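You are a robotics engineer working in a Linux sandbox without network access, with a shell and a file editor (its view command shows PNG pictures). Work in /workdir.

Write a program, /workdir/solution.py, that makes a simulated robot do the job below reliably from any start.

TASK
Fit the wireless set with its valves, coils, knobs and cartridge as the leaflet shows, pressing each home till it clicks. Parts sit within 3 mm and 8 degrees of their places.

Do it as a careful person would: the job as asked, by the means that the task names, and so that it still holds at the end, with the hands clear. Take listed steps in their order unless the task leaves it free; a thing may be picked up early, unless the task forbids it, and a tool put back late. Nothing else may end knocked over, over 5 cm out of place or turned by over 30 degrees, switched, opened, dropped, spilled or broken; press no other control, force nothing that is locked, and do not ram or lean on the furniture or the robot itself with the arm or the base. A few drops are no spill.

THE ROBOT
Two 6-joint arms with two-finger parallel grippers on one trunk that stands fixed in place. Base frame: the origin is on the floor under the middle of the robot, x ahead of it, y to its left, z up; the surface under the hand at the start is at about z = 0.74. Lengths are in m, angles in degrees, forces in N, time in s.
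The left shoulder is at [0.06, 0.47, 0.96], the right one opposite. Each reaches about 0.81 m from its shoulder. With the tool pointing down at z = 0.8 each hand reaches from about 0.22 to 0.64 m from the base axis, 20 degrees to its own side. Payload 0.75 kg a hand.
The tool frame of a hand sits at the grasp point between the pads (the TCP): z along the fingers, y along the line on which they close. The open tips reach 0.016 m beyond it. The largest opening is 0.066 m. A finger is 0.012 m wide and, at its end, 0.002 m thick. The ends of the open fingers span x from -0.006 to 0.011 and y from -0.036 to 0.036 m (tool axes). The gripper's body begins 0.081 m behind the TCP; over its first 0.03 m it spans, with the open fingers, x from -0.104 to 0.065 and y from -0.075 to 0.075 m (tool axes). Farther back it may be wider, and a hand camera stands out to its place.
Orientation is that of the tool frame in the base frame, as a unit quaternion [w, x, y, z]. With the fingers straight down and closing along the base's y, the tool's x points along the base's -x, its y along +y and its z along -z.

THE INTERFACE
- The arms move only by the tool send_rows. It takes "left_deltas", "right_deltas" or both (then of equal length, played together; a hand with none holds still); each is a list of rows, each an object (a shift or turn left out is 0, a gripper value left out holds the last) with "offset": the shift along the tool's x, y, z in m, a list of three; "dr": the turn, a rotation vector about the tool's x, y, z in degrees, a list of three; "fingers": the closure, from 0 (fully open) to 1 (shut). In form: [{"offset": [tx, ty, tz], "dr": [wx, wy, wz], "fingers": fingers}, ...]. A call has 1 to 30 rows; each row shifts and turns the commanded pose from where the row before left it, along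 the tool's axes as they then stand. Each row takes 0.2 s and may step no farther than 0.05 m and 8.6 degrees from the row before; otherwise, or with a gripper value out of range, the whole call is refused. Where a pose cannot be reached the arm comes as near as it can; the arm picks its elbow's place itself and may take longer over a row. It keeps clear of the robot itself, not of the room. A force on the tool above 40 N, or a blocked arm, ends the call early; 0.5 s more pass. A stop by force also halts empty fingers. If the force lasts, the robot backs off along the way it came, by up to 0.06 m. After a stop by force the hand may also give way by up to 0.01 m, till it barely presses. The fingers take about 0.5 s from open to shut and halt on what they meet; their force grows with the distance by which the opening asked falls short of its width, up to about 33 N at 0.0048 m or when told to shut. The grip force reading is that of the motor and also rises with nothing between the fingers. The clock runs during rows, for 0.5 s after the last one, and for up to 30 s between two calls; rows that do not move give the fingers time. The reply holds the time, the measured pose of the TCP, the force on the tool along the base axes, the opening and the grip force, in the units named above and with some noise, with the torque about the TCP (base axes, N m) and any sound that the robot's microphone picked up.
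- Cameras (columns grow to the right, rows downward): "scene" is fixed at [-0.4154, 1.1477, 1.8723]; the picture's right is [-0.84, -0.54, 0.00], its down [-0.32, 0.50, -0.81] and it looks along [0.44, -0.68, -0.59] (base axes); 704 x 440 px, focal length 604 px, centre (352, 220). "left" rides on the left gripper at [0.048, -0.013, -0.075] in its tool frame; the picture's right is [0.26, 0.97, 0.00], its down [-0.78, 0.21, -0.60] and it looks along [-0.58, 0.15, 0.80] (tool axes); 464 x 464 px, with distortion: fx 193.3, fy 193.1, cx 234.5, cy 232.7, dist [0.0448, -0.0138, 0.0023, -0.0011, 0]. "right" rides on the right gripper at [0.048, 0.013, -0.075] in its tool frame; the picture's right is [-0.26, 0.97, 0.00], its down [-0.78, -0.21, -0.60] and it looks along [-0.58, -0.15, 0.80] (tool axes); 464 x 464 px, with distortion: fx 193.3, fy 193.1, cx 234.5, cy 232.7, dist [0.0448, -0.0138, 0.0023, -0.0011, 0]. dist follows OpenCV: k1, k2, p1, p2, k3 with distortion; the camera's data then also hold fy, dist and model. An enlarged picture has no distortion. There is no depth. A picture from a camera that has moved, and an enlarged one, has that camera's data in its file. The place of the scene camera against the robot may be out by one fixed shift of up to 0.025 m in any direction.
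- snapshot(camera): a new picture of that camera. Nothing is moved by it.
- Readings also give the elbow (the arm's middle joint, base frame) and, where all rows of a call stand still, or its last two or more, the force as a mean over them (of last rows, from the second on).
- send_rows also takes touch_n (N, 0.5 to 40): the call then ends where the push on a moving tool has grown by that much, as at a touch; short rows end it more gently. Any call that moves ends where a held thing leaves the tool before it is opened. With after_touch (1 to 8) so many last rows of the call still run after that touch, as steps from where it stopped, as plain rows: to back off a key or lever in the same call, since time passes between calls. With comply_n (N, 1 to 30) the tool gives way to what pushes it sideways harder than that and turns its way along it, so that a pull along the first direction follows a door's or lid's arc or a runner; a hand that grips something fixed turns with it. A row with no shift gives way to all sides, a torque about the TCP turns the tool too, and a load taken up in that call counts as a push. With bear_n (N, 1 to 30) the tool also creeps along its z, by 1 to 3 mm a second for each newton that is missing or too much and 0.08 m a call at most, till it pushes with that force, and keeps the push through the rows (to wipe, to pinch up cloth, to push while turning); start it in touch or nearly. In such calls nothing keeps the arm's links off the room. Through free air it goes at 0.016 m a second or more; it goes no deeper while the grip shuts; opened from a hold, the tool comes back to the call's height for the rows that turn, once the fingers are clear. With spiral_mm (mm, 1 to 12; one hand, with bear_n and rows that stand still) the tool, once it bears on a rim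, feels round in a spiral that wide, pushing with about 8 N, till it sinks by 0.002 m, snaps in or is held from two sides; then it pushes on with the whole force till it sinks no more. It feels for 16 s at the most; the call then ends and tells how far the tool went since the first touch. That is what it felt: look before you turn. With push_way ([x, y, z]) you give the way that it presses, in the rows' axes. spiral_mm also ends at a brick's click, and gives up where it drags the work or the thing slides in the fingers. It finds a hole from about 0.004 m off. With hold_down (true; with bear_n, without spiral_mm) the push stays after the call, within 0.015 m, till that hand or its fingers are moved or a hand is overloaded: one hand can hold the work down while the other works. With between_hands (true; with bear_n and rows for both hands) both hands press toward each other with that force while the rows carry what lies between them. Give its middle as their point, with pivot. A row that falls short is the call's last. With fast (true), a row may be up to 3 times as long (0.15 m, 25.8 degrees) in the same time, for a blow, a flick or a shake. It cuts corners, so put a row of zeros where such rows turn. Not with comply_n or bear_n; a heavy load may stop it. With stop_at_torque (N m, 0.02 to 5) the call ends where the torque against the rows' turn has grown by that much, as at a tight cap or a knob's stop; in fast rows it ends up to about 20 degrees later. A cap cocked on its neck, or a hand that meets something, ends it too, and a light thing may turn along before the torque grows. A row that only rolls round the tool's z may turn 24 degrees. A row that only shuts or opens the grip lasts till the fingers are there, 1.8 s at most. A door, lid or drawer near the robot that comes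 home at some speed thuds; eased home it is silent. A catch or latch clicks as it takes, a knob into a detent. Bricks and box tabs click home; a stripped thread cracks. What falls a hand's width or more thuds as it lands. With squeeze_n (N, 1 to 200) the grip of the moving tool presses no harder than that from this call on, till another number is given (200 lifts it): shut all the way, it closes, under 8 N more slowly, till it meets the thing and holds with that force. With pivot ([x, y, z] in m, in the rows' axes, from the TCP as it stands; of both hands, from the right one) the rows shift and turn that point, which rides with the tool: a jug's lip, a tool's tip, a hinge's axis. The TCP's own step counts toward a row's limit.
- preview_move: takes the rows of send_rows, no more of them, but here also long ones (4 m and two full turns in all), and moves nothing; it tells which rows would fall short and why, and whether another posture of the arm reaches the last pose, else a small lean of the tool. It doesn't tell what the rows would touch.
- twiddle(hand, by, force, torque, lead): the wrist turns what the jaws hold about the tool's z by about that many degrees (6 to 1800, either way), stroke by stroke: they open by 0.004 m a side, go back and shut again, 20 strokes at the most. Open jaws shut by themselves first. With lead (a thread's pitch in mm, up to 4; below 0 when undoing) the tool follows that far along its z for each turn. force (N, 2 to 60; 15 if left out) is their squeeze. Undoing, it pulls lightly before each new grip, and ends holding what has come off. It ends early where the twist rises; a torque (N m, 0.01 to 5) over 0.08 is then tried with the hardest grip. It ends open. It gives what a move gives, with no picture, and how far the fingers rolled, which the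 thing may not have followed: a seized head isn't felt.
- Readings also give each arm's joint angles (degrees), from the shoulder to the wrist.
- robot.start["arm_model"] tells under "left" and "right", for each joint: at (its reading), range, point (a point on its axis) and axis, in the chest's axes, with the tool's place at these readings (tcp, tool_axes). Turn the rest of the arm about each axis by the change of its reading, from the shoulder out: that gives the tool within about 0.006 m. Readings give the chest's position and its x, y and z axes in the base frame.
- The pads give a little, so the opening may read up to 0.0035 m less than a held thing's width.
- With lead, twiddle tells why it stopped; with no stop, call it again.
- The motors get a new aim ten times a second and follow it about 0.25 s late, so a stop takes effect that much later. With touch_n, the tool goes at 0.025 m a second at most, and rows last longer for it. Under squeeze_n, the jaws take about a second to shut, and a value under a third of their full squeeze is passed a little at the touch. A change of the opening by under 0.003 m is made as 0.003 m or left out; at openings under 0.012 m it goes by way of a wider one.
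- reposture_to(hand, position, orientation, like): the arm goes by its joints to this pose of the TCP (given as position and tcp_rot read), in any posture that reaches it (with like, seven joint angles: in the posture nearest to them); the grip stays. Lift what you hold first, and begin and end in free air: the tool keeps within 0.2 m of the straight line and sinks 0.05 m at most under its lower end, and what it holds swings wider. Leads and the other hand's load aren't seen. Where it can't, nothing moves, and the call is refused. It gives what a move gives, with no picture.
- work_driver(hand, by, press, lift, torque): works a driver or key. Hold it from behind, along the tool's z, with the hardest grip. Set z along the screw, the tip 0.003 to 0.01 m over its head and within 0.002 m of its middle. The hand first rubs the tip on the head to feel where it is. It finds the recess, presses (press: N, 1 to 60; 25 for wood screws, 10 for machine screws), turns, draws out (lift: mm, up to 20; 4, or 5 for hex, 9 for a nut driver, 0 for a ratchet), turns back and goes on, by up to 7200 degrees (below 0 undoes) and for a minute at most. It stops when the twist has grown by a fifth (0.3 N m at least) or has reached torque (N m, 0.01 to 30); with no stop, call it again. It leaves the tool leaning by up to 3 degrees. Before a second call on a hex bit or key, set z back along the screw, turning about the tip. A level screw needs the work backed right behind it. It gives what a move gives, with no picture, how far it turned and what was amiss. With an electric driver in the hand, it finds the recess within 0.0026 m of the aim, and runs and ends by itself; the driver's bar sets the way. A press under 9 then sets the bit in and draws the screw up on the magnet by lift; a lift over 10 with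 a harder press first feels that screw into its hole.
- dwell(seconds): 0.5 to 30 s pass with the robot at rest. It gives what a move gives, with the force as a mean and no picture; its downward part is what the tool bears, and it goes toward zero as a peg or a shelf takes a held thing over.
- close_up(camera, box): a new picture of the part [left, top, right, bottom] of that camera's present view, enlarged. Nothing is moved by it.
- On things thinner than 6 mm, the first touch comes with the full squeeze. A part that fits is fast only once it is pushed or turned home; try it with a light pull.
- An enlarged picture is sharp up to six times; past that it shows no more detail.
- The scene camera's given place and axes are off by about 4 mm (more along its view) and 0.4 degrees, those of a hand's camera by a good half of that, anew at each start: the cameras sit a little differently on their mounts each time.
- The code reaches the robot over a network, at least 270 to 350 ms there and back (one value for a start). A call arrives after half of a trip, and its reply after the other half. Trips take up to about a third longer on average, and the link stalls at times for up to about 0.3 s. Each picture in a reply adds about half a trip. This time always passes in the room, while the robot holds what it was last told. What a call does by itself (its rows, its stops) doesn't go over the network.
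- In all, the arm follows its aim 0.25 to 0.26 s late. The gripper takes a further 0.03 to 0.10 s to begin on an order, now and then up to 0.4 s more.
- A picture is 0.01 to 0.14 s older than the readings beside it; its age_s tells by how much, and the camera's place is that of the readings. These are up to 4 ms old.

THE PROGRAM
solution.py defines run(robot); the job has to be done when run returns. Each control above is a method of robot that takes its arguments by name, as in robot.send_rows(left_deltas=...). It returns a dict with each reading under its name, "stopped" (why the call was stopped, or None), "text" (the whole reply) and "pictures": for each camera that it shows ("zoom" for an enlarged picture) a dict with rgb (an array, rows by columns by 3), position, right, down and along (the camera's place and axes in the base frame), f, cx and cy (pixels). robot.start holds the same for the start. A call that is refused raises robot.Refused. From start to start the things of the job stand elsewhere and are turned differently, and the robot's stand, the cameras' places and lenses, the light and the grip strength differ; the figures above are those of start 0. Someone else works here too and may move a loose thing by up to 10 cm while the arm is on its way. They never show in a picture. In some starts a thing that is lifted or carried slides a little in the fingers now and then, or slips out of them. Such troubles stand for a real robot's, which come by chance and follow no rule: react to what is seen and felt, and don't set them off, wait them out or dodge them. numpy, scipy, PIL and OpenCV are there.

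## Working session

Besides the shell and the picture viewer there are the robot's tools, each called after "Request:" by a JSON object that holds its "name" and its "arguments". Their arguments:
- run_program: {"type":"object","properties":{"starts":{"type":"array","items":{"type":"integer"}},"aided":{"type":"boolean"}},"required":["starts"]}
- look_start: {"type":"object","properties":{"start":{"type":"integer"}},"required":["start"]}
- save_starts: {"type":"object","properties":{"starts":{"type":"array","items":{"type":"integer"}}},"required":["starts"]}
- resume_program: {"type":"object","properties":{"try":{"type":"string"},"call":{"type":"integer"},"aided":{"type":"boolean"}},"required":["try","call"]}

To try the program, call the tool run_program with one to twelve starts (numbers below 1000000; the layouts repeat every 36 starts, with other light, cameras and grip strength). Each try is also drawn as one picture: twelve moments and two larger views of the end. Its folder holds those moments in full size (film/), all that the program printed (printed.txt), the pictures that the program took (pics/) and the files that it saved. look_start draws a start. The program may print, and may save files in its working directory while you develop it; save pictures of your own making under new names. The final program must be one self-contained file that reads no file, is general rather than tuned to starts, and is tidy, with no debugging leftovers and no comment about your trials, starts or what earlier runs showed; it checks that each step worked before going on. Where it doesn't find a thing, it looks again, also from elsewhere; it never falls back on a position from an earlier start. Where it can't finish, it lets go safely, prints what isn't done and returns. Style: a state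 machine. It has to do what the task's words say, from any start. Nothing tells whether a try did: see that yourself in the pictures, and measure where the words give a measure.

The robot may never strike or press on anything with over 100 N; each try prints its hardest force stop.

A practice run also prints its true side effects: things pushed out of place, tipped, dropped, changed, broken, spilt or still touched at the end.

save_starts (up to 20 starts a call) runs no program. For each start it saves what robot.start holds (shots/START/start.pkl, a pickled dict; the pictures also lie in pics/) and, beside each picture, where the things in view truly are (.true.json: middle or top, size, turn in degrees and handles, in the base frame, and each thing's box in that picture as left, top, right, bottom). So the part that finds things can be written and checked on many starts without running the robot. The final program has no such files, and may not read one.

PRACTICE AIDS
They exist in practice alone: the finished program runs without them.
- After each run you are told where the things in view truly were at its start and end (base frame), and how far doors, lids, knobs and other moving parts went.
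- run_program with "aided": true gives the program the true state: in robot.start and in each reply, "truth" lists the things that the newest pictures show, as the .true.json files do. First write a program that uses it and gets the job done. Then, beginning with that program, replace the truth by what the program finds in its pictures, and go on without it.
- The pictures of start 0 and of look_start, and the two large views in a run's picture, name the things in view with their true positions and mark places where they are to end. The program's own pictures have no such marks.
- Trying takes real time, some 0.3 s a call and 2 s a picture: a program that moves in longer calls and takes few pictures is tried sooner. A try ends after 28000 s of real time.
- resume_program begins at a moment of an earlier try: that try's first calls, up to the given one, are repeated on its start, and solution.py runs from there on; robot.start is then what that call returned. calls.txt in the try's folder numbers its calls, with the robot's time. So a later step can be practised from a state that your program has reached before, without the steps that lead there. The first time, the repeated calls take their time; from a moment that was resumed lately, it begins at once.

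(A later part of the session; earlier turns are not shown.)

```bash
cd /workdir && cat src/a_geom.py src/c_models.py
```

```text
import re

import cv2
import numpy as np
from scipy import ndimage
from scipy.optimize import least_squares
from scipy.spatial import ConvexHull
from scipy.spatial.transform import Rotation

MM = 0.001
DEG = np.pi / 180
TABLE_Z = 0.74
UP = np.array([0.0, 0.0, 1.0])


# ---------------------------------------------------------------- poses

def rot(axis, angle):
    """Turn(s) about the x, y or z axis (0, 1, 2)."""
    angle = np.asarray(angle, float)
    i, j = (axis + 1) % 3, (axis + 2) % 3
    R = np.zeros(angle.shape + (3, 3))
    R[..., axis, axis] = 1
    R[..., i, i] = R[..., j, j] = np.cos(angle)
    R[..., j, i] = np.sin(angle)
    R[..., i, j] = -np.sin(angle)
    return R


def pose(R=np.eye(3), p=(0, 0, 0)):
    R, p = np.asarray(R, float), np.asarray(p, float)
    T = np.zeros(np.broadcast_shapes(R.shape[:-2], p.shape[:-1]) + (4, 4))
    T[..., :3, :3], T[..., :3, 3], T[..., 3, 3] = R, p, 1
    return T


def shift(x=0.0, y=0.0, z=0.0):
    return pose(p=(x, y, z))


def moved(T, by):
    """The pose shifted along the axes it is given in."""
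    return pose(T[..., :3, :3], T[..., :3, 3] + by)


def inverse(T):
    R = np.swapaxes(T[..., :3, :3], -1, -2)
    return pose(R, -(R @ T[..., :3, 3:])[..., 0])


def apply(T, points):
    return np.asarray(points, float) @ np.swapaxes(T[..., :3, :3], -1, -2) + (
        T[..., None, :3, 3] if np.ndim(points) > 1 else T[..., :3, 3])


def from_step(step):
    """Pose from six numbers: a shift and a rotation vector."""
    return pose(Rotation.from_rotvec(step[..., 3:]).as_matrix(), step[..., :3])


def to_step(T):
    return np.concatenate([T[..., :3, 3], Rotation.from_matrix(T[..., :3, :3]).as_rotvec()], -1)


def between(A, B, parts):
    """Poses on the straight way from A to B, at the given fractions."""
    return A @ from_step(np.outer(parts, to_step(inverse(A) @ B)))


def norm(v):
    return np.linalg.norm(v, axis=-1)


def unit(v):
    return v / np.maximum(norm(v), 1e-12)[..., None]


def heading(v):
    return np.arctan2(v[..., 1], v[..., 0])


def likeness_of_turns(A, B):
    """The cosine of the angle between the turns of two poses."""
    return (np.sum(A[..., :3, :3] * B[..., :3, :3], (-1, -2)) - 1) / 2


def wrap(angle, period=2 * np.pi):
    return (angle + period / 2) % period - period / 2


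# ---------------------------------------------------------------- kinematics

UPPER_ARM = np.array([0.05955, 0.0, 0.3])
FOREARM, HAND = 0.3, 0.1997
LINK_TO_TOOL = np.array([[0.0, 0, 1], [0, 1, 0], [-1, 0, 0]])
Q_LOW = np.array([-150, -95, 24, -168, 12, -168]) * DEG
Q_HIGH = np.array([150, 68, 152, 168, 118, 168]) * DEG


def links(shoulder, q):
    """Tool pose, elbow, wrist and the six joint axes for joint angles q."""
    R, axes = np.eye(3), []
    for n, (axis, zero) in enumerate(zip((2, 1, 1, 0, 1, 0), (0, 0, -np.pi / 2, 0, 0, 0))):
        R = R @ rot(axis, q[..., n] + zero)
        axes.append(R[..., axis])
        if n == 1:
            elbow = shoulder + R @ UPPER_ARM
    wrist = elbow + FOREARM * axes[3]
    return pose(R @ LINK_TO_TOOL, wrist + HAND * axes[5]), elbow, wrist, np.stack(axes, -2)


def forward(shoulder, q):
    return links(shoulder, q)[0]


def solve(shoulder, T):
    """Joint angles (elbow up, wrist bent forward) for tool poses; NaN where out of reach."""
    w = T[..., :3, 3] - HAND * T[..., :3, 2] - shoulder
    upper, kink = norm(UPPER_ARM), np.arctan2(UPPER_ARM[0], UPPER_ARM[2])
    with np.errstate(invalid="ignore"):
        bend = np.arccos((norm(w) ** 2 - upper ** 2 - FOREARM ** 2) / (2 * upper * FOREARM))
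    q0, q2 = heading(w), bend + kink
    q1 = (np.arctan2(norm(w[..., :2]), w[..., 2]) - kink
          - np.arctan2(FOREARM * np.sin(bend), upper + FOREARM * np.cos(bend)))
    M = np.swapaxes(rot(2, q0) @ rot(1, q1 + q2 - np.pi / 2), -1, -2) @ T[..., :3, :3] @ LINK_TO_TOOL.T
    return np.stack([q0, q1, q2, np.arctan2(M[..., 1, 0], -M[..., 2, 0]),
                     np.arccos(np.clip(M[..., 0, 0], -1, 1)), np.arctan2(M[..., 0, 1], M[..., 0, 2])], -1)


def joint_margin(q):
    """Angle to the nearest joint limit; negative beyond a limit or out of reach."""
    return np.nan_to_num(np.minimum(q - Q_LOW, Q_HIGH - q).min(-1), nan=-1.0)



# ---------------------------------------------------------------- what things look like (mm)

PANEL_Z, SOCKET_Z = 66, 78
COIL_SOCKETS = {"red coil": (-152, 45), "green coil": (-103, 45)}
VALVE_SOCKETS = [(-20, 50), (55, 50), (130, 50)]
SPINDLES = [(-105, -45), (105, -45)]
CLIPS = (0, -45)
COIL_PINS = [(0, -9), (0, 9)]
VALVE_PINS = [(x, y) for x in (-7, 7) for y in (-7, 7)]


def socket_solids(at, half, pins, colour):
    x, y = at
    body = box((x - half[0], x + half[0]), (y - half[1], y + half[1]), (PANEL_Z, SOCKET_Z))
    return [(body, colour, 1)] + [(dot((x + a, y + b), 2.3, SOCKET_Z), HOLE, 1) for a, b in pins]


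def set_shape():
    solids = [(box((-190, 190), (-105, 105), (0, 8)), BROWN, 0), (box((-184, 184), (-99, 99), (8, 64)), BROWN, 0),
              (box((-177.7, 177.7), (-92.7, 92.7), (PANEL_Z - 0.1, PANEL_Z)), PANEL, 0.3)]
    solids += socket_solids(COIL_SOCKETS["red coil"], (11, 19), COIL_PINS, RED)
    solids += socket_solids(COIL_SOCKETS["green coil"], (11, 19), COIL_PINS, GREEN)
    for at in VALVE_SOCKETS:
        solids += socket_solids(at, (18, 18), VALVE_PINS, IVORY)
    for x, y in SPINDLES:
        solids += [(decal([(x - 4.2, -6.9), (x + 4.2, -6.9), (x, -14.3)], PANEL_Z), IVORY, 1),
                   (lathe([(8.85, PANEL_Z), (8.85, 68.5)], (x, y)), BRASS, 0.5),
                   (lathe([(2.95, 68.5), (2.95, 81), (1.6, 84)], (x, y), 12), BRASS, 0.5)]
    clip = [box((14.6, 22.7), (-9.8, 9.8), (PANEL_Z, 69.6)), box((24.6, 26.4), (-5.6, 5.6), (PANEL_Z, 76.8)),
            box((15.8, 21.4), (6.45, 9.35), (69.6, 76.1)), box((15.8, 21.4), (-9.35, -6.45), (69.6, 76.1))]
    return Shape(solids + [(points * (side, 1, 1) + (*CLIPS, 0), BRASS, 0.5) for points in clip for side in (-1, 1)])


def pin_solids(pins, length):
    return [(lathe([(0.5, -length), (1.8, 3 - length), (1.8, 0)], at, 10), BRASS, 1) for at in pins]


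def valve_shape():
    return Shape(pin_solids(VALVE_PINS, 12) + [
        (lathe([(15, 0), (15, 21.5)], sides=32), BROWN, 1),
        (lathe([(12.5, 21.5), (18.8, 48), (19.3, 55), (14.7, 71.5)]), GLASS, 0.3),
        (lathe([(14.5, 71.5), (11.5, 81), (5, 87.5)]), STEEL, 0.1)])


def coil_shape(colour):
    ring = np.stack(np.split(lathe([(r, x) for r in (12.8, 27) for x in (-7.85, 7.85)], (0, 41.3), 24, 0), 4), 1)
    return Shape(pin_solids(COIL_PINS, 12) + [(box((-8.1, 8.1), (-16.3, 16.3), (0, 16.7)), BLACK, 1)]
                 + [(np.vstack([ring[k - 1], ring[k]]), colour, 1) for k in range(24)])


def knob_shape():
    ticks = [decal([(r, w) for r in (22.5 if k % 3 else 21.4, 26.6) for w in (-0.45, 0.45)], 4.25) @ rot(2, k * 10 * DEG).T
             for k in range(36)]
    return Shape([(lathe([(28, 0), (28, 4.25)], sides=36), BLACK, 1), (lathe([(15.3, 4.25), (15.3, 23)]), BLACK, 1)]
                 + [(tick, IVORY, 0.4) for tick in ticks])


def cartridge_shape():
    return Shape([(lathe([(5.37, -14.45), (5.37, 14.45)], axis=0), YELLOW, 1)]
                 + [(lathe([(5.87, 14.45 * side), (5.87, 22.8 * side)], axis=0), STEEL, 0.6) for side in (-1, 1)])


def block_shape(length, breadth, height):
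    return Shape([(box((-length / 2, length / 2), (-breadth / 2, breadth / 2), (0, height)), PINE, 1)])


def gripper_shape(width):
    """Everything of the hand that may hide things from its camera."""
    half = width / 2 / MM
    sections = [(17, (-6.5, 6.5), 0, 2.5), (-25, (-19, 16), 3.6, 15), (-54, (-30, 28), 6.2, 27), (-80, (-22, 22), 9, 29)]
    fingers = [np.concatenate([box(x, (side * (half + inner), side * (half + outer)), (z,))
                               for z, x, inner, outer in sections]) for side in (-1, 1)]
    return Shape([(points, BLACK, 0) for points in fingers + [box((-36, 24), (-77, 77), (-140, -79))]])


# ---------------------------------------------------------------- kinds of things

DOWN = np.diag([-1.0, 1.0, -1.0])


def slab(x, y, z):
    """A box as an obstacle: its pose, half sizes and corner radius."""
    low, high = np.array([x, y, z], float).T * MM
    return pose(p=(low + high) / 2), (high - low) / 2, 0.0


def drum(radius, span, at=(0, 0), axis=2):
    """A cylinder as an obstacle."""
    T = pose(np.roll(np.eye(3), axis + 1, 0), np.roll([*at, np.mean(span)], axis + 1) * MM)
    return T, np.array([0, 0, np.ptp(span) / 2]) * MM, radius * MM


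def turns(axis, degrees):
    return rot(axis, np.asarray(degrees, float) * DEG)


def combined(*factors):
    """All products of one turn from each factor."""
    product = np.eye(3)[None]
    for factor in factors:
        product = (product[:, None] @ np.reshape(factor, (1, -1, 3, 3))).reshape(-1, 3, 3)
    return product


def all_round(count):
    return turns(2, np.arange(count) * 360 / count)


def tilted(degrees, headings):
    """Turns by these angles from upright, towards that many sides."""
    return combined(all_round(headings), turns(1, degrees))


def rim(half_x, half_y, z):
    """Points along the sides of a rectangle."""
    t = np.linspace(-0.9, 0.9, 5)
    return np.vstack([box(t * half_x, (-half_y, half_y), (z,)), box((-half_x, half_x), t * half_y, (z,))])


class Kind:
    """What one kind of thing looks like and how much room it takes.

    probes are groups of points with the colours that they should show, the most telling group first;
    lying are the turns in which it usually lies, apart from its heading.
    """

    def __init__(self, name, shape, bulk, probes, headings, count=1, lying=np.eye(3), pitch=8 * MM):
        self.name, self.shape, self.bulk, self.count, self.pitch = name, shape, bulk, count, pitch
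        self.probes = [(names, np.asarray(points, float) * MM) for names, points in probes]
        self.lying, self.headings = np.reshape(lying, (-1, 3, 3)), turns(2, headings)
        self.envelope = Shape([(shape.corners / MM, BLACK, 0)])
        self.middle, self.size = shape.middle, 2 * shape.radius
        self.spins = np.eye(4)[None]

    def resting(self, R, floor=TABLE_Z):
        """Poses with these turns that touch the floor, with the middle over the origin."""
        lowest = (R[..., 2, :] @ self.shape.corners.T).min(-1)
        return pose(R, np.concatenate([-(R @ self.middle)[..., :2], (floor - lowest)[..., None]], -1))


class Part(Kind):
    """A kind that goes into the set.

    seats: its places (mm), entered straight down over the length travel.
    symmetry: the turns that leave it the same; spins: those that only its small features tell apart.
    steady, askew: the turns in which it may come to rest after a fall, on a flat or on an edge of something.
    tell: the point that then gives it away, its usual height, and the colour there.
    grips: (turn of the tool, held point, its depth along the fingers, the width there, cost at the seat).
    balls: cover it while it is carried.
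    handle: (point, its depth under the top, how far the fingertips sink in there, force) for drawing it along the table.
    """

    def __init__(self, *basics, seats, travel, symmetry, steady, askew, tell, grips, balls, handle=None, spins=np.eye(3)[None],
                 tip=0, push_width=0, catch=1.5, mouth=0, axis=2, **options):
        super().__init__(*basics, pitch=4 * MM, **options)
        self.seats, self.travel, self.catch, self.axis = pose(p=np.array(seats) * MM), travel * MM, catch * MM, axis
        self.tip, self.top, self.push_width = tip * MM * UP, self.shape.corners[:, 2].max() * UP, push_width * MM
        self.symmetry, self.spins, self.steady, self.askew = pose(symmetry), pose(spins), steady, askew
        self.tell, self.tell_height, self.tell_colour = np.array(tell[0]) * MM, tell[1] * MM, tell[2]
        self.balls, self.handle, self.mouth = np.array(balls, float) * MM, handle, mouth * MM
        R, point, depth, width, cost = (np.array(column, float) for column in zip(*grips))
        self.grips = self.symmetry[:, None] @ pose(R, (point - R[..., 2] * depth[:, None]) * MM)
        self.widths, self.costs = width * MM, cost


def leaning(lean, R=np.eye(3)):
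    return R @ rot(1, -lean * DEG) @ DOWN


def carrying(R=np.eye(3)):
    """Turns of the tool over a part that lies on its side, with the camera at either end."""
    return [leaning(lean, R) @ rot(2, half_turn) for lean in range(45, 136, 15) for half_turn in (0, np.pi)]


def block_kind(name, length, breadth, height):
    x, y = length / 2, breadth / 2
    return Kind(name, block_shape(length, breadth, height), [slab((-x, x), (-y, y), (0, height))],
                [("pine", rim(x - 6, y - 6, height)), ("wood", rim(x + 12, y + 12, height / 2))], range(0, 180, 6),
                pitch=np.clip(breadth / 9, 4, 8) * MM)


def coil_kind(name, colour):
    ring, flat = np.array([0, 0, 41.5]), turns(1, 91)
    return Part(name, coil_shape(colour), [drum(26.8, (-9, 9), (0, 41.5), 0), slab((-8, 8), (-16, 16), (-8, 16))],
                [(name.split()[0], lathe([(20, 0)], (0, 41.5), 12, 0)), ("grey", box((-3,), (-10, 0, 10), (4, 10))),
                 ("wood pine", lathe([(37, 0)], (0, 41.5), 10, 0)[:5])],
                range(0, 360, 12), lying=flat, seats=[(*COIL_SOCKETS[name], SOCKET_Z)], travel=11.3, tip=-11.3,
                symmetry=turns(2, (0, 180)), steady=combined(all_round(30), [flat, turns(0, 74.5)]),
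                askew=combined(all_round(18), turns(1, (25, 58)), all_round(6), flat), tell=(ring, 12, name.split()[0]),
                grips=[(leaning(lean, turns(0, swing)), (-2, 0, 41.5), 10, 52, ((lean - 45) / 30) ** 2 + abs(swing) / 60)
                       for lean in (10, 25, 40, 50, 60, 70) for swing in range(-36, 37, 18)]
                + [(R, (-2, 0, 41.5), 10, 52, np.inf) for swing in range(-36, 37, 12) for R in carrying(turns(0, swing))]
                + [(R, ring + turns(0, swing) @ (-2, 19, 0), 11, 16, np.inf)
                   for swing in range(-30, 211, 15) for R in carrying(turns(0, swing))]
                + [(R, (-1, 0, 8), 10, 32, np.inf) for R in carrying()]
                + [(R, ring - 17 * R[:, 2], 6, 17, np.inf) for R in carrying(turns(2, 90))],
                handle=(ring * MM, 8 * MM, 9 * MM, 0),
                balls=[(0, y, z, 12) for y, z in ((-8, 0), (8, 0), (-14, 30), (14, 30), (-14, 52), (14, 52))])


RADIO = Kind("set", set_shape(),
             [slab((-190, 190), (-105, 105), (0, 8)), slab((-184, 184), (-99, 99), (0, PANEL_Z)),
              slab((-163, -92), (26, 64), (0, SOCKET_Z))]
             + [slab((x - 18, x + 18), (y - 18, y + 18), (0, SOCKET_Z)) for x, y in VALVE_SOCKETS]
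             + [drum(3, (0, 84), at) for at in SPINDLES] + [slab(x, (-55, -35), (0, 77)) for x in ((-26, -15), (15, 26))],
             [("red", box((-157, -147), (33, 45, 57), (SOCKET_Z,))), ("green", box((-108, -98), (33, 45, 57), (SOCKET_Z,))),
              ("white", box((-30, -10, 45, 65, 120, 140), (38, 62), (SOCKET_Z,))),
              ("grey", box((-160, -65, 17, 92, 163), (-70, 5, 80), (PANEL_Z,)))], range(0, 360, 3), pitch=6 * MM)

LEAFLET = Kind("leaflet", Shape([(box((0, 190), (-210, 210), (0,)).tolist() + [(141, -210, 265), (141, 210, 265)], IVORY, 1)]),
               [(pose(rot(1, 28 * DEG), np.array([141, 0, 95]) * MM), np.array([80, 212, 150]) * MM, 0.0)],
               [("white grey", box((8, 16), np.linspace(-195, 195, 9), (20,))),
                ("wood pine", box((-14,), np.linspace(-195, 195, 9), (0,))),
                ("wood pine", box((0, 15), (-228, 228), (0,)))], range(-18, 19, 2))

BLOCKS = [block_kind("coil block", 150, 80, 25), block_kind("valve block", 210, 70, 25),
          block_kind("cartridge rest", 50, 30, 12)]

CARTRIDGE = Part("cartridge", cartridge_shape(), [drum(6, (-23, 23), axis=0)],
                 [("yellow", box((-10, -5, 0, 5, 10), (-1.5, 1.5), (0,))), ("grey white", box((-18, 18), (-1, 1), (1,))),
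                  ("wood pine", box((-18, 0, 18), (-14, 14), (0,)))],
                 range(0, 180, 10), seats=[(*CLIPS, 76)], travel=6.3, push_width=4, catch=1.1, axis=0,
                 symmetry=combined(turns(2, (0, 180)), turns(0, range(0, 360, 15))),
                 steady=np.vstack([tilted([0], 36), tilted([90], 1)]), askew=tilted([20, 50], 24), tell=((0, 0, 0), 8, "yellow"),
                 grips=[(leaning(lean), (0, 0, 0), 12.5, 11, abs(lean + 15) / 40) for lean in (-25, -15, 0, 15, 25)]
                 + [(leaning(lean), (0, 0, 0), 14, 11, np.inf) for lean in (-35, 40)]
                 + [(leaning(lean), (0, 0, 0), 10, 11, np.inf) for lean in (-60, 60)],
                 balls=[(x, 0, 0, 6) for x in (-18, 0, 18)], handle=(np.zeros(3), 5.5 * MM, 0, 5))

KNOB = Part("knob", knob_shape(), [drum(28, (0, 4)), drum(15.5, (0, 23))],
            [("grey white", np.vstack([lathe([(r, 4)], sides=r // 2) for r in (10, 20)])),
             ("wood pine", lathe([(37, 2)], sides=14))],
            [0], count=2, seats=[(*at, 69) for at in SPINDLES], travel=14,
            symmetry=all_round(24), spins=turns(2, range(-14, 15, 2)), tell=((0, 0, 8), 10, "grey"),
            steady=np.vstack([tilted([0, 180], 1), tilted([124], 24)]), askew=tilted([20, 45, 80, 155], 12),
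            grips=[(leaning(lean), (0, 0, 14), 9, 30.5, ((lean - 10) / 35) ** 2) for lean in range(-20, 51, 10)]
            + [(leaning(lean), (0, 0, 17), 11, 30.5, np.inf) for lean in range(-45, 56, 10)]
            + [(leaning(side * lean), (0, 0, 2), 9, 56, np.inf) for lean in range(70, 151, 20) for side in (-1, 1)],
            balls=[(*point[:2], 4, 7) for point in lathe([(22, 0)], sides=8)])

VALVE = Part("valve", valve_shape(), [drum(10, (-12, 0)), drum(15, (0, 84)), drum(19, (42, 64))],
             [("brown", box((0,), (-7, 0, 7), (5, 10, 16))), ("grey white", box((0,), (-6, 6), (32, 43, 54, 65, 76))),
              ("wood pine", box((8,), (-31, 31), (5, 30, 55, 80)))],
             range(0, 360, 10), count=3, lying=combined(turns(1, 86), turns(2, (0, 30, 60))), seats=[(*at, SOCKET_Z) for at in VALVE_SOCKETS],
             travel=11.3, tip=-11.3, push_width=8, catch=1.8, mouth=2.1, symmetry=all_round(4), spins=turns(2, range(-45, 45, 6)),
             steady=np.vstack([tilted([0], 1), tilted([86], 36)]), askew=tilted([35, 62, 110], 24), tell=((0, 0, 11), 17, "brown"),
             grips=[(leaning(lean, turns(2, spin)), (0, 0, 53), 6, 38, ((lean - 50) / 22) ** 2)
                    for lean in (40, 50, 60, 70) for spin in range(0, 90, 10)]
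             + [(R, (0, 0, z), 8, width, np.inf) for z, width in ((53, 38), (12, 30), (32, 31))
                for spin in range(0, 90, 15) for R in carrying(turns(2, spin))],
             balls=[(0, 0, -3, 11), (0, 0, 12, 16), (0, 0, 50, 19), (0, 0, 73, 15)], handle=(53 * MM * UP, 19 * MM, 0, 5))

STEPS = [[CARTRIDGE], [KNOB], [coil_kind("red coil", RED), coil_kind("green coil", GREEN)], [VALVE]]
PARTS = [kind for step in STEPS for kind in step]
KINDS = [RADIO, LEAFLET] + BLOCKS + PARTS
```

```bash
cd /workdir && cat src/f_plan.py
```

```text
# ---------------------------------------------------------------- planning

FINGER_BALLS = [(a * x, b * y, z, r, b) for a in (-1, 1) for b in (-1, 1) for x, y, z, r in
                [(4, 1, 14, 2), (5, 2, 9, 3), (6, 3, 3, 4), (8, 6, -10, 6), (13, 8, -25, 8), (18, 13, -45, 12), (18, 15, -65, 14)]]
BODY_BALLS = ([(x, y, -93, 13, 0) for x in (-10, 10) for y in (-64, -35, 0, 35, 64)]
              + [(x, y, z, 14, 0) for x, z in ((-64, -122), (-92, -118), (-98, -130), (-72, -138)) for y in (-13, 13)]
              + [(54, y, -83, 16, 0) for y in (-10, 10)] + [(-6, 0, -125, 32, 0), (0, 0, -160, 38, 0), (0, 0, -200, 38, 0)])
HAND_BALLS = np.array(FINGER_BALLS + BODY_BALLS, float) * (MM, MM, MM, MM, 0.5)
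STAND = [slab((-800, 185), (-1000, 1000), (500, 847))] + [drum(90, (500, 1020), (60, y)) for y in (-470, 470)]
FINGERTIPS = np.array([0, 0, 16 * MM])
HOVER = 55 * MM
TRANSFER_COST, DRAG_COST = 2.0, 2.5


class Room:
    """The things and walls that the arm has to keep clear of."""

    def __init__(self, bodies, bounds):
        self.bounds = bounds
        self.solids = [(inverse(T @ where), half, radius) for kind, T in bodies for where, half, radius in kind.bulk]
        self.solids += [(inverse(where), half, radius) for where, half, radius in STAND]

    def gaps(self, points):
        """Distances from points to the nearest thing or wall, up to 0.1 m."""
        flat = points.reshape(-1, 3)
        gap = np.minimum(np.minimum(self.bounds[1] - flat[:, 0], flat[:, 1] - self.bounds[2]), 0.1)
        for back, half, radius in self.solids:
            over = np.abs(apply(back, flat)) - half
            near = np.flatnonzero(np.maximum(np.maximum(over[:, 0], over[:, 1]), over[:, 2]) < 0.1 + radius)
            over = over[near]
            side = norm(np.maximum(over[:, :2], 0)) + np.minimum(over[:, :2].max(1), 0) - radius
            over = np.stack([side, over[:, 2]], 1)
            gap[near] = np.minimum(gap[near], norm(np.maximum(over, 0)) + np.minimum(over.max(1), 0))
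        return gap.reshape(points.shape[:-1])

    def clearance(self, arm, q, width, load=np.zeros((0, 4))):
        """The least gap round the arm at each set of joint angles; the fingertips may come near what is below."""
        T, elbow, wrist, _ = links(arm.shoulder, q)
        balls = np.vstack([HAND_BALLS[:, :4], load])
        points = np.concatenate([apply(T, balls[:, :3]), np.linspace(wrist, elbow, 5, axis=1)[:, 1:]], 1)
        points[:, :len(HAND_BALLS)] += HAND_BALLS[:, 4:] * (T[:, :3, 1] * np.reshape(width, (-1, 1)))[:, None]
        radii = np.r_[balls[:, 3], 0.035, 0.035, 0.04, 0.05]
        points[..., 2] += 5 * MM * (radii < 5 * MM)
        return (np.minimum(self.gaps(points), points[..., 2] - TABLE_Z + 1 * MM) - radii).min(1)

    def cost(self, arm, grips, width, way, lengths):
        """What speaks against reaching each of these tool poses along its way; infinite where it cannot be done."""
        q = solve(arm.shoulder, moved(grips[..., None, :, :], way[..., None, :] * np.array(lengths)[:, None]))
        margin = joint_margin(q - arm.errors[:6]).min(-1)
        usable = ((margin > 0) & (grips[..., 2, 2] < -0.15)
                  & (np.nan_to_num(np.abs(np.diff(q, axis=-2))).max((-1, -2)) < 40 * DEG))
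        width = np.repeat(np.broadcast_to(np.minimum(width, OPEN), usable.shape)[usable], len(lengths))
        gap = self.clearance(arm, q[usable].reshape(-1, 6), width).reshape(-1, len(lengths)).min(1)
        cost = np.full(usable.shape, np.inf)
        cost[usable] = (np.where(gap > -6 * MM, np.clip(1 - gap / (9 * MM), 0, None) ** 2 * 4, np.inf)
                        + np.clip(1 - margin[usable] / (15 * DEG), 0, None) ** 2)
        for T in arm.mishaps:
            cost += (norm(grips[..., :3, 3] - T[:3, 3]) < 0.08) & (likeness_of_turns(grips, T) > np.cos(18 * DEG))
        return cost

    def route(self, arm, goal, width, load=np.zeros((0, 4))):
        """Joint angles by which the arm gets to the goal, lifted on the way as far as is needed."""
        lifts = np.array([(0, a, b, 0, 0, 0) for a, b in ((0, 0), (-8, 5), (-16, 10), (-28, 20), (-45, 35))]) * DEG
        paths = np.array([(arm.q, arm.q + a, goal + b, goal) for a in lifts for b in lifts])
        paths[:, 1:3, 1:3] = np.clip(paths[:, 1:3, 1:3], (-55 * DEG, 0), (np.pi, Q_HIGH[2]))
        q = np.concatenate([np.linspace(paths[:, k], paths[:, k + 1], count, axis=1)
                            for k, count in enumerate((5, 24, 5))], 1)
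        gap = self.clearance(arm, q.reshape(-1, 6), width, load).reshape(q.shape[:2])
        steps = np.abs(np.diff(q, axis=1)).max(-1)
        risk = np.sum(np.clip(1 - gap[:, 1:] / (45 * MM), 0, None) ** 3 * (steps + 0.01), 1)
        return paths[np.argmin(100 * risk + steps.sum(1))][1:]


def way_up(grips):
    """The way that leads up from a grip without either finger crossing what is between them."""
    return unit(UP - grips[..., 2, 1:2] * grips[..., :3, 1])


def pick_costs(room, arm, kind, T):
    """For each grip, the cost of taking a part at this pose so, and the opening to come with."""
    grips, widths = T @ kind.grips, kind.widths
    way = way_up(grips)
    roomy, tight = (room.cost(arm, grips, widths + 2 * slack, way, (0, 12 * MM, 30 * MM, HOVER)) for slack in (9 * MM, 4 * MM))
    cost = np.minimum(roomy, tight + 1) + 3 * grips[..., 2, 1] ** 2
    for side in (-1, 1):
        tips = apply(kind.grips, FINGERTIPS) + side * (widths[:, None] / 2 + 4 * MM) * kind.grips[..., :3, 1]
        above = tips + HOVER * way @ T[:3, :3]
        cost[kind.shape.first_hit(above.reshape(-1, 3), tips.reshape(-1, 3))[0].reshape(cost.shape) < 1] = np.inf
    return cost, np.minimum(widths + 2 * np.where(roomy <= tight + 1, 9 * MM, 4 * MM), OPEN)


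def spot_costs(room, arm, grips, width):
    """The cost of taking or leaving a part with these tool poses."""
    return room.cost(arm, grips, width + 20 * MM, way_up(grips), (0, HOVER)) + 3 * grips[..., 2, 1] ** 2


def releases(room, arm, kind, spots, grip, width):
    """Tool poses that leave a part on these spots, aslant where the tool would lean too far, and their costs."""
    way = (spots @ grip)[:, :3, 2]
    slant = np.clip(np.arccos(np.clip(-way[:, 2], -1, 1)) - 55 * DEG, 0, None)
    R = Rotation.from_rotvec(unit(np.cross(way, -UP)) * slant[:, None]).as_matrix() @ spots[:, :3, :3]
    goals = moved(kind.resting(R), apply(spots, kind.middle) * (1, 1, 0)) @ grip
    return goals, spot_costs(room, arm, goals, width) + (slant / (30 * DEG)) ** 2


def seat_costs(room, arm, grips, width, place):
    """The cost of pressing with these tool poses: the shoulder needs room to push, and the camera has to see the place."""
    cost = room.cost(arm, grips, width + 12 * MM, UP, (0, 20 * MM, HOVER))
    usable = np.isfinite(cost)
    shoulder = solve(arm.shoulder, grips[usable])[:, 1] - arm.errors[1]
    eyes = (grips[usable] @ arm.mount)[:, None, None, :3, 3] + box((0,), (0,), (0.015, 0.05))[:, None]
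    lines = np.linspace(eyes, place[:3, 3] + box((-0.012, 0.012), (-0.012, 0.012), (0.005,)), 12)[1:-1]
    cost[usable] += np.clip((shoulder - 59 * DEG) / (4 * DEG), 0, None) ** 2 + 4 * (room.gaps(lines) < 0).any(0).mean((1, 2))
    return cost


class Move:
    """One part to be taken by one arm, either to its seat or to a spot from which it can be taken better."""

    def __init__(self, cost, thing, arm, index, opening, seat, spot=None):
        self.cost, self.thing, self.arm, self.opening, self.seat, self.spot = cost, thing, arm, opening, seat, spot
        self.grip, self.width = thing.kind.grips[index], thing.kind.widths[index[1]]
        self.tries, self.setbacks, self.rethought = 0, 0, 0
        self.bias, self.drift = np.zeros(3), np.zeros(3)
        self.radio, self.entered = None, False


class Drag:
    """A part to be drawn along the table by the fingertips, from the tool pose goal and by the shift way."""

    def __init__(self, cost, thing, arm, goal, way):
        self.cost, self.thing, self.arm, self.way = cost, thing, arm, way
        self.touch = moved(goal, -thing.middle)


class Planner:
    """Chooses the next move of a step so that all its parts can still be fitted."""

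    def __init__(self, scene, arms, things, seats):
        self.scene, self.arms, self.things, self.seats = scene, arms, things, seats
        self.picks, self.seatings = {thing: self.picking(thing, scene.room(without=thing)) for thing in things}, {}
        self.late_picks = {thing: self.picking(thing, scene.room(without=things, filled=seats))
                           for thing in things if len(things) > 1}

    def picking(self, thing, room):
        """For each arm, the costs and openings of all grips."""
        return np.array([pick_costs(room, arm, thing.kind, thing.T) for arm in self.arms])

    def seating(self, seat, filled=frozenset()):
        """For each arm and grip, the cost at this seat once the filled ones are taken."""
        if (seat, filled) not in self.seatings:
            room, kind, place = self.scene.room(without=self.things, filled=filled), seat.kind, self.scene.place_of(seat)
            costs, fit = np.full((len(self.arms), 1, len(kind.costs)), np.inf), np.isfinite(kind.costs)
            costs[:, 0, fit] = [seat_costs(room, arm, place @ kind.grips[:, fit], kind.widths[fit], place).min(0) for arm in self.arms]
            self.seatings[seat, filled] = costs + kind.costs
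        return self.seatings[seat, filled]

    def sequence(self, things, filled=frozenset()):
        """The least cost of fitting these things, and the first thing and seat of that order."""
        options = [(0.0 if not things or len(filled) == len(self.seats) else 1e4, None, None)]
        for thing in things:
            for seat in self.seats:
                if seat.kind is thing.kind and seat not in filled:
                    pick = (self.late_picks if filled else self.picks)[thing][:, 0]
                    cost = (self.seating(seat, filled) + np.minimum(pick, pick.min() + TRANSFER_COST)).min()
                    rest = self.sequence([t for t in things if t is not thing], filled | {seat})[0]
                    options.append((min(cost, 30) * (1 - 0.02 * len(things)) + rest, thing, seat))
        return min(options, key=lambda option: option[0])

    def next_move(self, begun=None):
        """The best move; grips like that of a move already begun are preferred."""
        _, thing, seat = self.sequence(self.things)
        pick, opening = self.picks[thing][:, 0], self.picks[thing][:, 1]
        if begun:
            turn = likeness_of_turns(thing.T @ thing.kind.grips, begun.arm.tool)
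            pick += np.array([np.minimum(1 - turn, 0.1) * 8 if arm is begun.arm else 1 + 3 * begun.rethought + 0 * turn
                              for arm in self.arms])
        total = pick + self.seating(seat)
        best = np.unravel_index(total.argmin(), total.shape)
        moves = [Move(total[best], thing, self.arms[best[0]], best[1:], opening[best], seat)]
        if total[best] > pick.min() + self.seating(seat).min() + TRANSFER_COST:
            moves += self.transfers(thing, seat)
        if pick.min() > DRAG_COST and thing.kind.handle and not begun:
            moves += self.drags(thing, TRANSFER_COST + self.seating(seat).min())
        move = min(moves, key=lambda move: move.cost)
        if not np.isfinite(move.cost):
            raise Trouble(f"no way to fit the {thing.kind.name}")
        move.rethought = begun.rethought + 1 if begun else 0
        return move

    def transfers(self, thing, seat):
        """Moves that lay the thing down where a grip that suits the seat can take it."""
        kind, room = thing.kind, self.scene.room(without=thing)
        spots = self.scene.free_spots(room, kind)
        seating, onward = self.seating(seat)[:, 0], np.full(len(spots), np.inf)
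        for arm, costs in zip(self.arms, seating):
            for g in np.argsort(costs)[:5]:
                grips = spots[:, None] @ kind.grips[:, g]
                top = grips[np.arange(len(spots)), np.argmin(grips[..., 2, 2] + np.abs(grips[..., 2, 1]), 1)]
                onward = np.minimum(onward, costs[g] + spot_costs(room, arm, top, kind.widths[g]))
        pick, opening = self.picks[thing][:, 0], self.picks[thing][:, 1]
        spots, onward, moves = spots[onward < 20], onward[onward < 20], []
        for a, arm in enumerate(self.arms):
            for g in np.argsort(pick[a].min(0))[:12]:
                best = a, pick[a, :, g].argmin(), g
                if np.isfinite(pick[best]) and len(spots):
                    grip = kind.grips[best[1:]]
                    turned = spots @ kind.symmetry[np.argmin((spots[0] @ kind.symmetry @ grip)[:, 2, 2].round(2))]
                    total = (onward + releases(room, arm, kind, turned, grip, kind.widths[g])[1]
                             + 0.5 * norm(spots[:, :3, 3] - thing.T[:3, 3]))
                    moves.append(Move(TRANSFER_COST + pick[best] + total.min(), thing, arm, best[1:], opening[best], seat,
                                      turned[total.argmin()]))
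        return moves

    def drags(self, thing, onward):
        """Moves that draw the thing to where the fingers can get round it."""
        room, kind, outline, moves = self.scene.room(without=thing), thing.kind, apply(thing.T, thing.kind.shape.corners[::5]), []
        point, depth, sink, _ = kind.handle
        top = apply(thing.T, point) + depth * UP
        if outline[:, 2].max() > top[2] + 8 * MM:
            return []
        R = combined(pointing((0, 15, 27, 35, 42, 47, 52)), all_round(12))
        goals = pose(R, top - apply(pose(R), FINGERTIPS - sink * UP))
        starts = np.array([room.cost(arm, goals, 0, UP, (0, 20 * MM, HOVER)) for arm in self.arms])
        for way in (all_round(18)[:, None, 0] * np.array([0.035, 0.07, 0.11, 0.17])[:, None]).reshape(-1, 3):
            gaps = room.gaps(outline + np.linspace(0, way, 9)[:, None]).min(1)
            if gaps.min() < min(gaps[0], 6 * MM) - 1 * MM or gaps[-1] < 8 * MM or not self.scene.on_table(outline + way, 0.02):
                continue
            after = min(pick_costs(room, arm, kind, moved(thing.T, way))[0].min() for arm in self.arms)
            for arm, start in zip(self.arms, starts):
                best = np.argsort(start)[:40]
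                length = norm(way)
                total = np.maximum(start[best], room.cost(arm, goals[best], 0, way / length, np.linspace(0, length, 5)))
                moves.append(Drag(DRAG_COST + total.min() + after + 8 * length + onward, thing, arm, goals[best[total.argmin()]], way))
        return moves


def cheapest(arms, goals, costs_for):
    """The arm and the one of these tool poses that cost least."""
    costs = np.array([costs_for(arm) for arm in arms])
    which, index = np.unravel_index(costs.argmin(), costs.shape)
    return (arms[which], goals[index]) if np.isfinite(costs.min()) else (None, None)


def pointing(leans):
    """Turns of the tool that lean by these angles, all round."""
    return combined(turns(2, range(0, 360, 15)), [leaning(lean) for lean in leans])


def lookout(scene, arms, point, variant):
    """An arm and tool pose from which the camera sees a point; the variants look from different sides."""
    R, room = pointing((0, 15, 30, 45)), scene.room()
    goals = np.concatenate([pose(R, point - distance * R[:, :, 2]) for distance in (0.15, 0.2, 0.26)])
    wish = unit(rot(2, 2.1 * variant)[0] * 0.5 * (variant > 0) - UP)
    return cheapest(arms, goals, lambda arm: room.cost(arm, goals, OPEN, UP, (-0.07, 0, 0.02)) + norm(goals[:, :3, 2] - wish)
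                    + norm(goals[:, :3, 3] - point) + 0.1 * np.nan_to_num(norm(solve(arm.shoulder, goals) - PARKED)))


def push_pose(scene, arms, seat):
    """An arm and tool pose whose fingertips rest on top of the part in this seat."""
    R, place, kind = pointing((0, 10, 20, 30, 40, 50, 60)), scene.place_of(seat), seat.kind
    goals, room = place @ pose(R, kind.top - apply(pose(R), FINGERTIPS)), scene.room(without=seat.thing)
    askew = 1 + R[:, 2, 2] + (2 * R[:, 0, 1] ** 2 if kind is CARTRIDGE else 0)
    arm, goal = cheapest(arms, goals, lambda arm: seat_costs(room, arm, goals, 0, place) + 3 * askew)
    if not arm:
        raise Trouble(f"no way to push the {kind.name}")
    return arm, goal


def lay_pose(scene, arm, thing, move):
    """The tool pose at which to let go of the held part."""
    room = scene.room(without=thing)
    spots = scene.free_spots(room, thing.kind) if move.spot is None else move.spot[None]
    spots = (spots[:, None] @ thing.kind.symmetry).reshape(-1, 4, 4)
    goals, costs = releases(room, arm, thing.kind, spots, inverse(thing.local), move.width)
    if not np.isfinite(costs).any():
        move.spot = None
        raise Trouble(f"no place to put the {thing.kind.name}")
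    return goals[np.argmin(costs + norm(goals[:, :3, 3] - thing.middle))]
```

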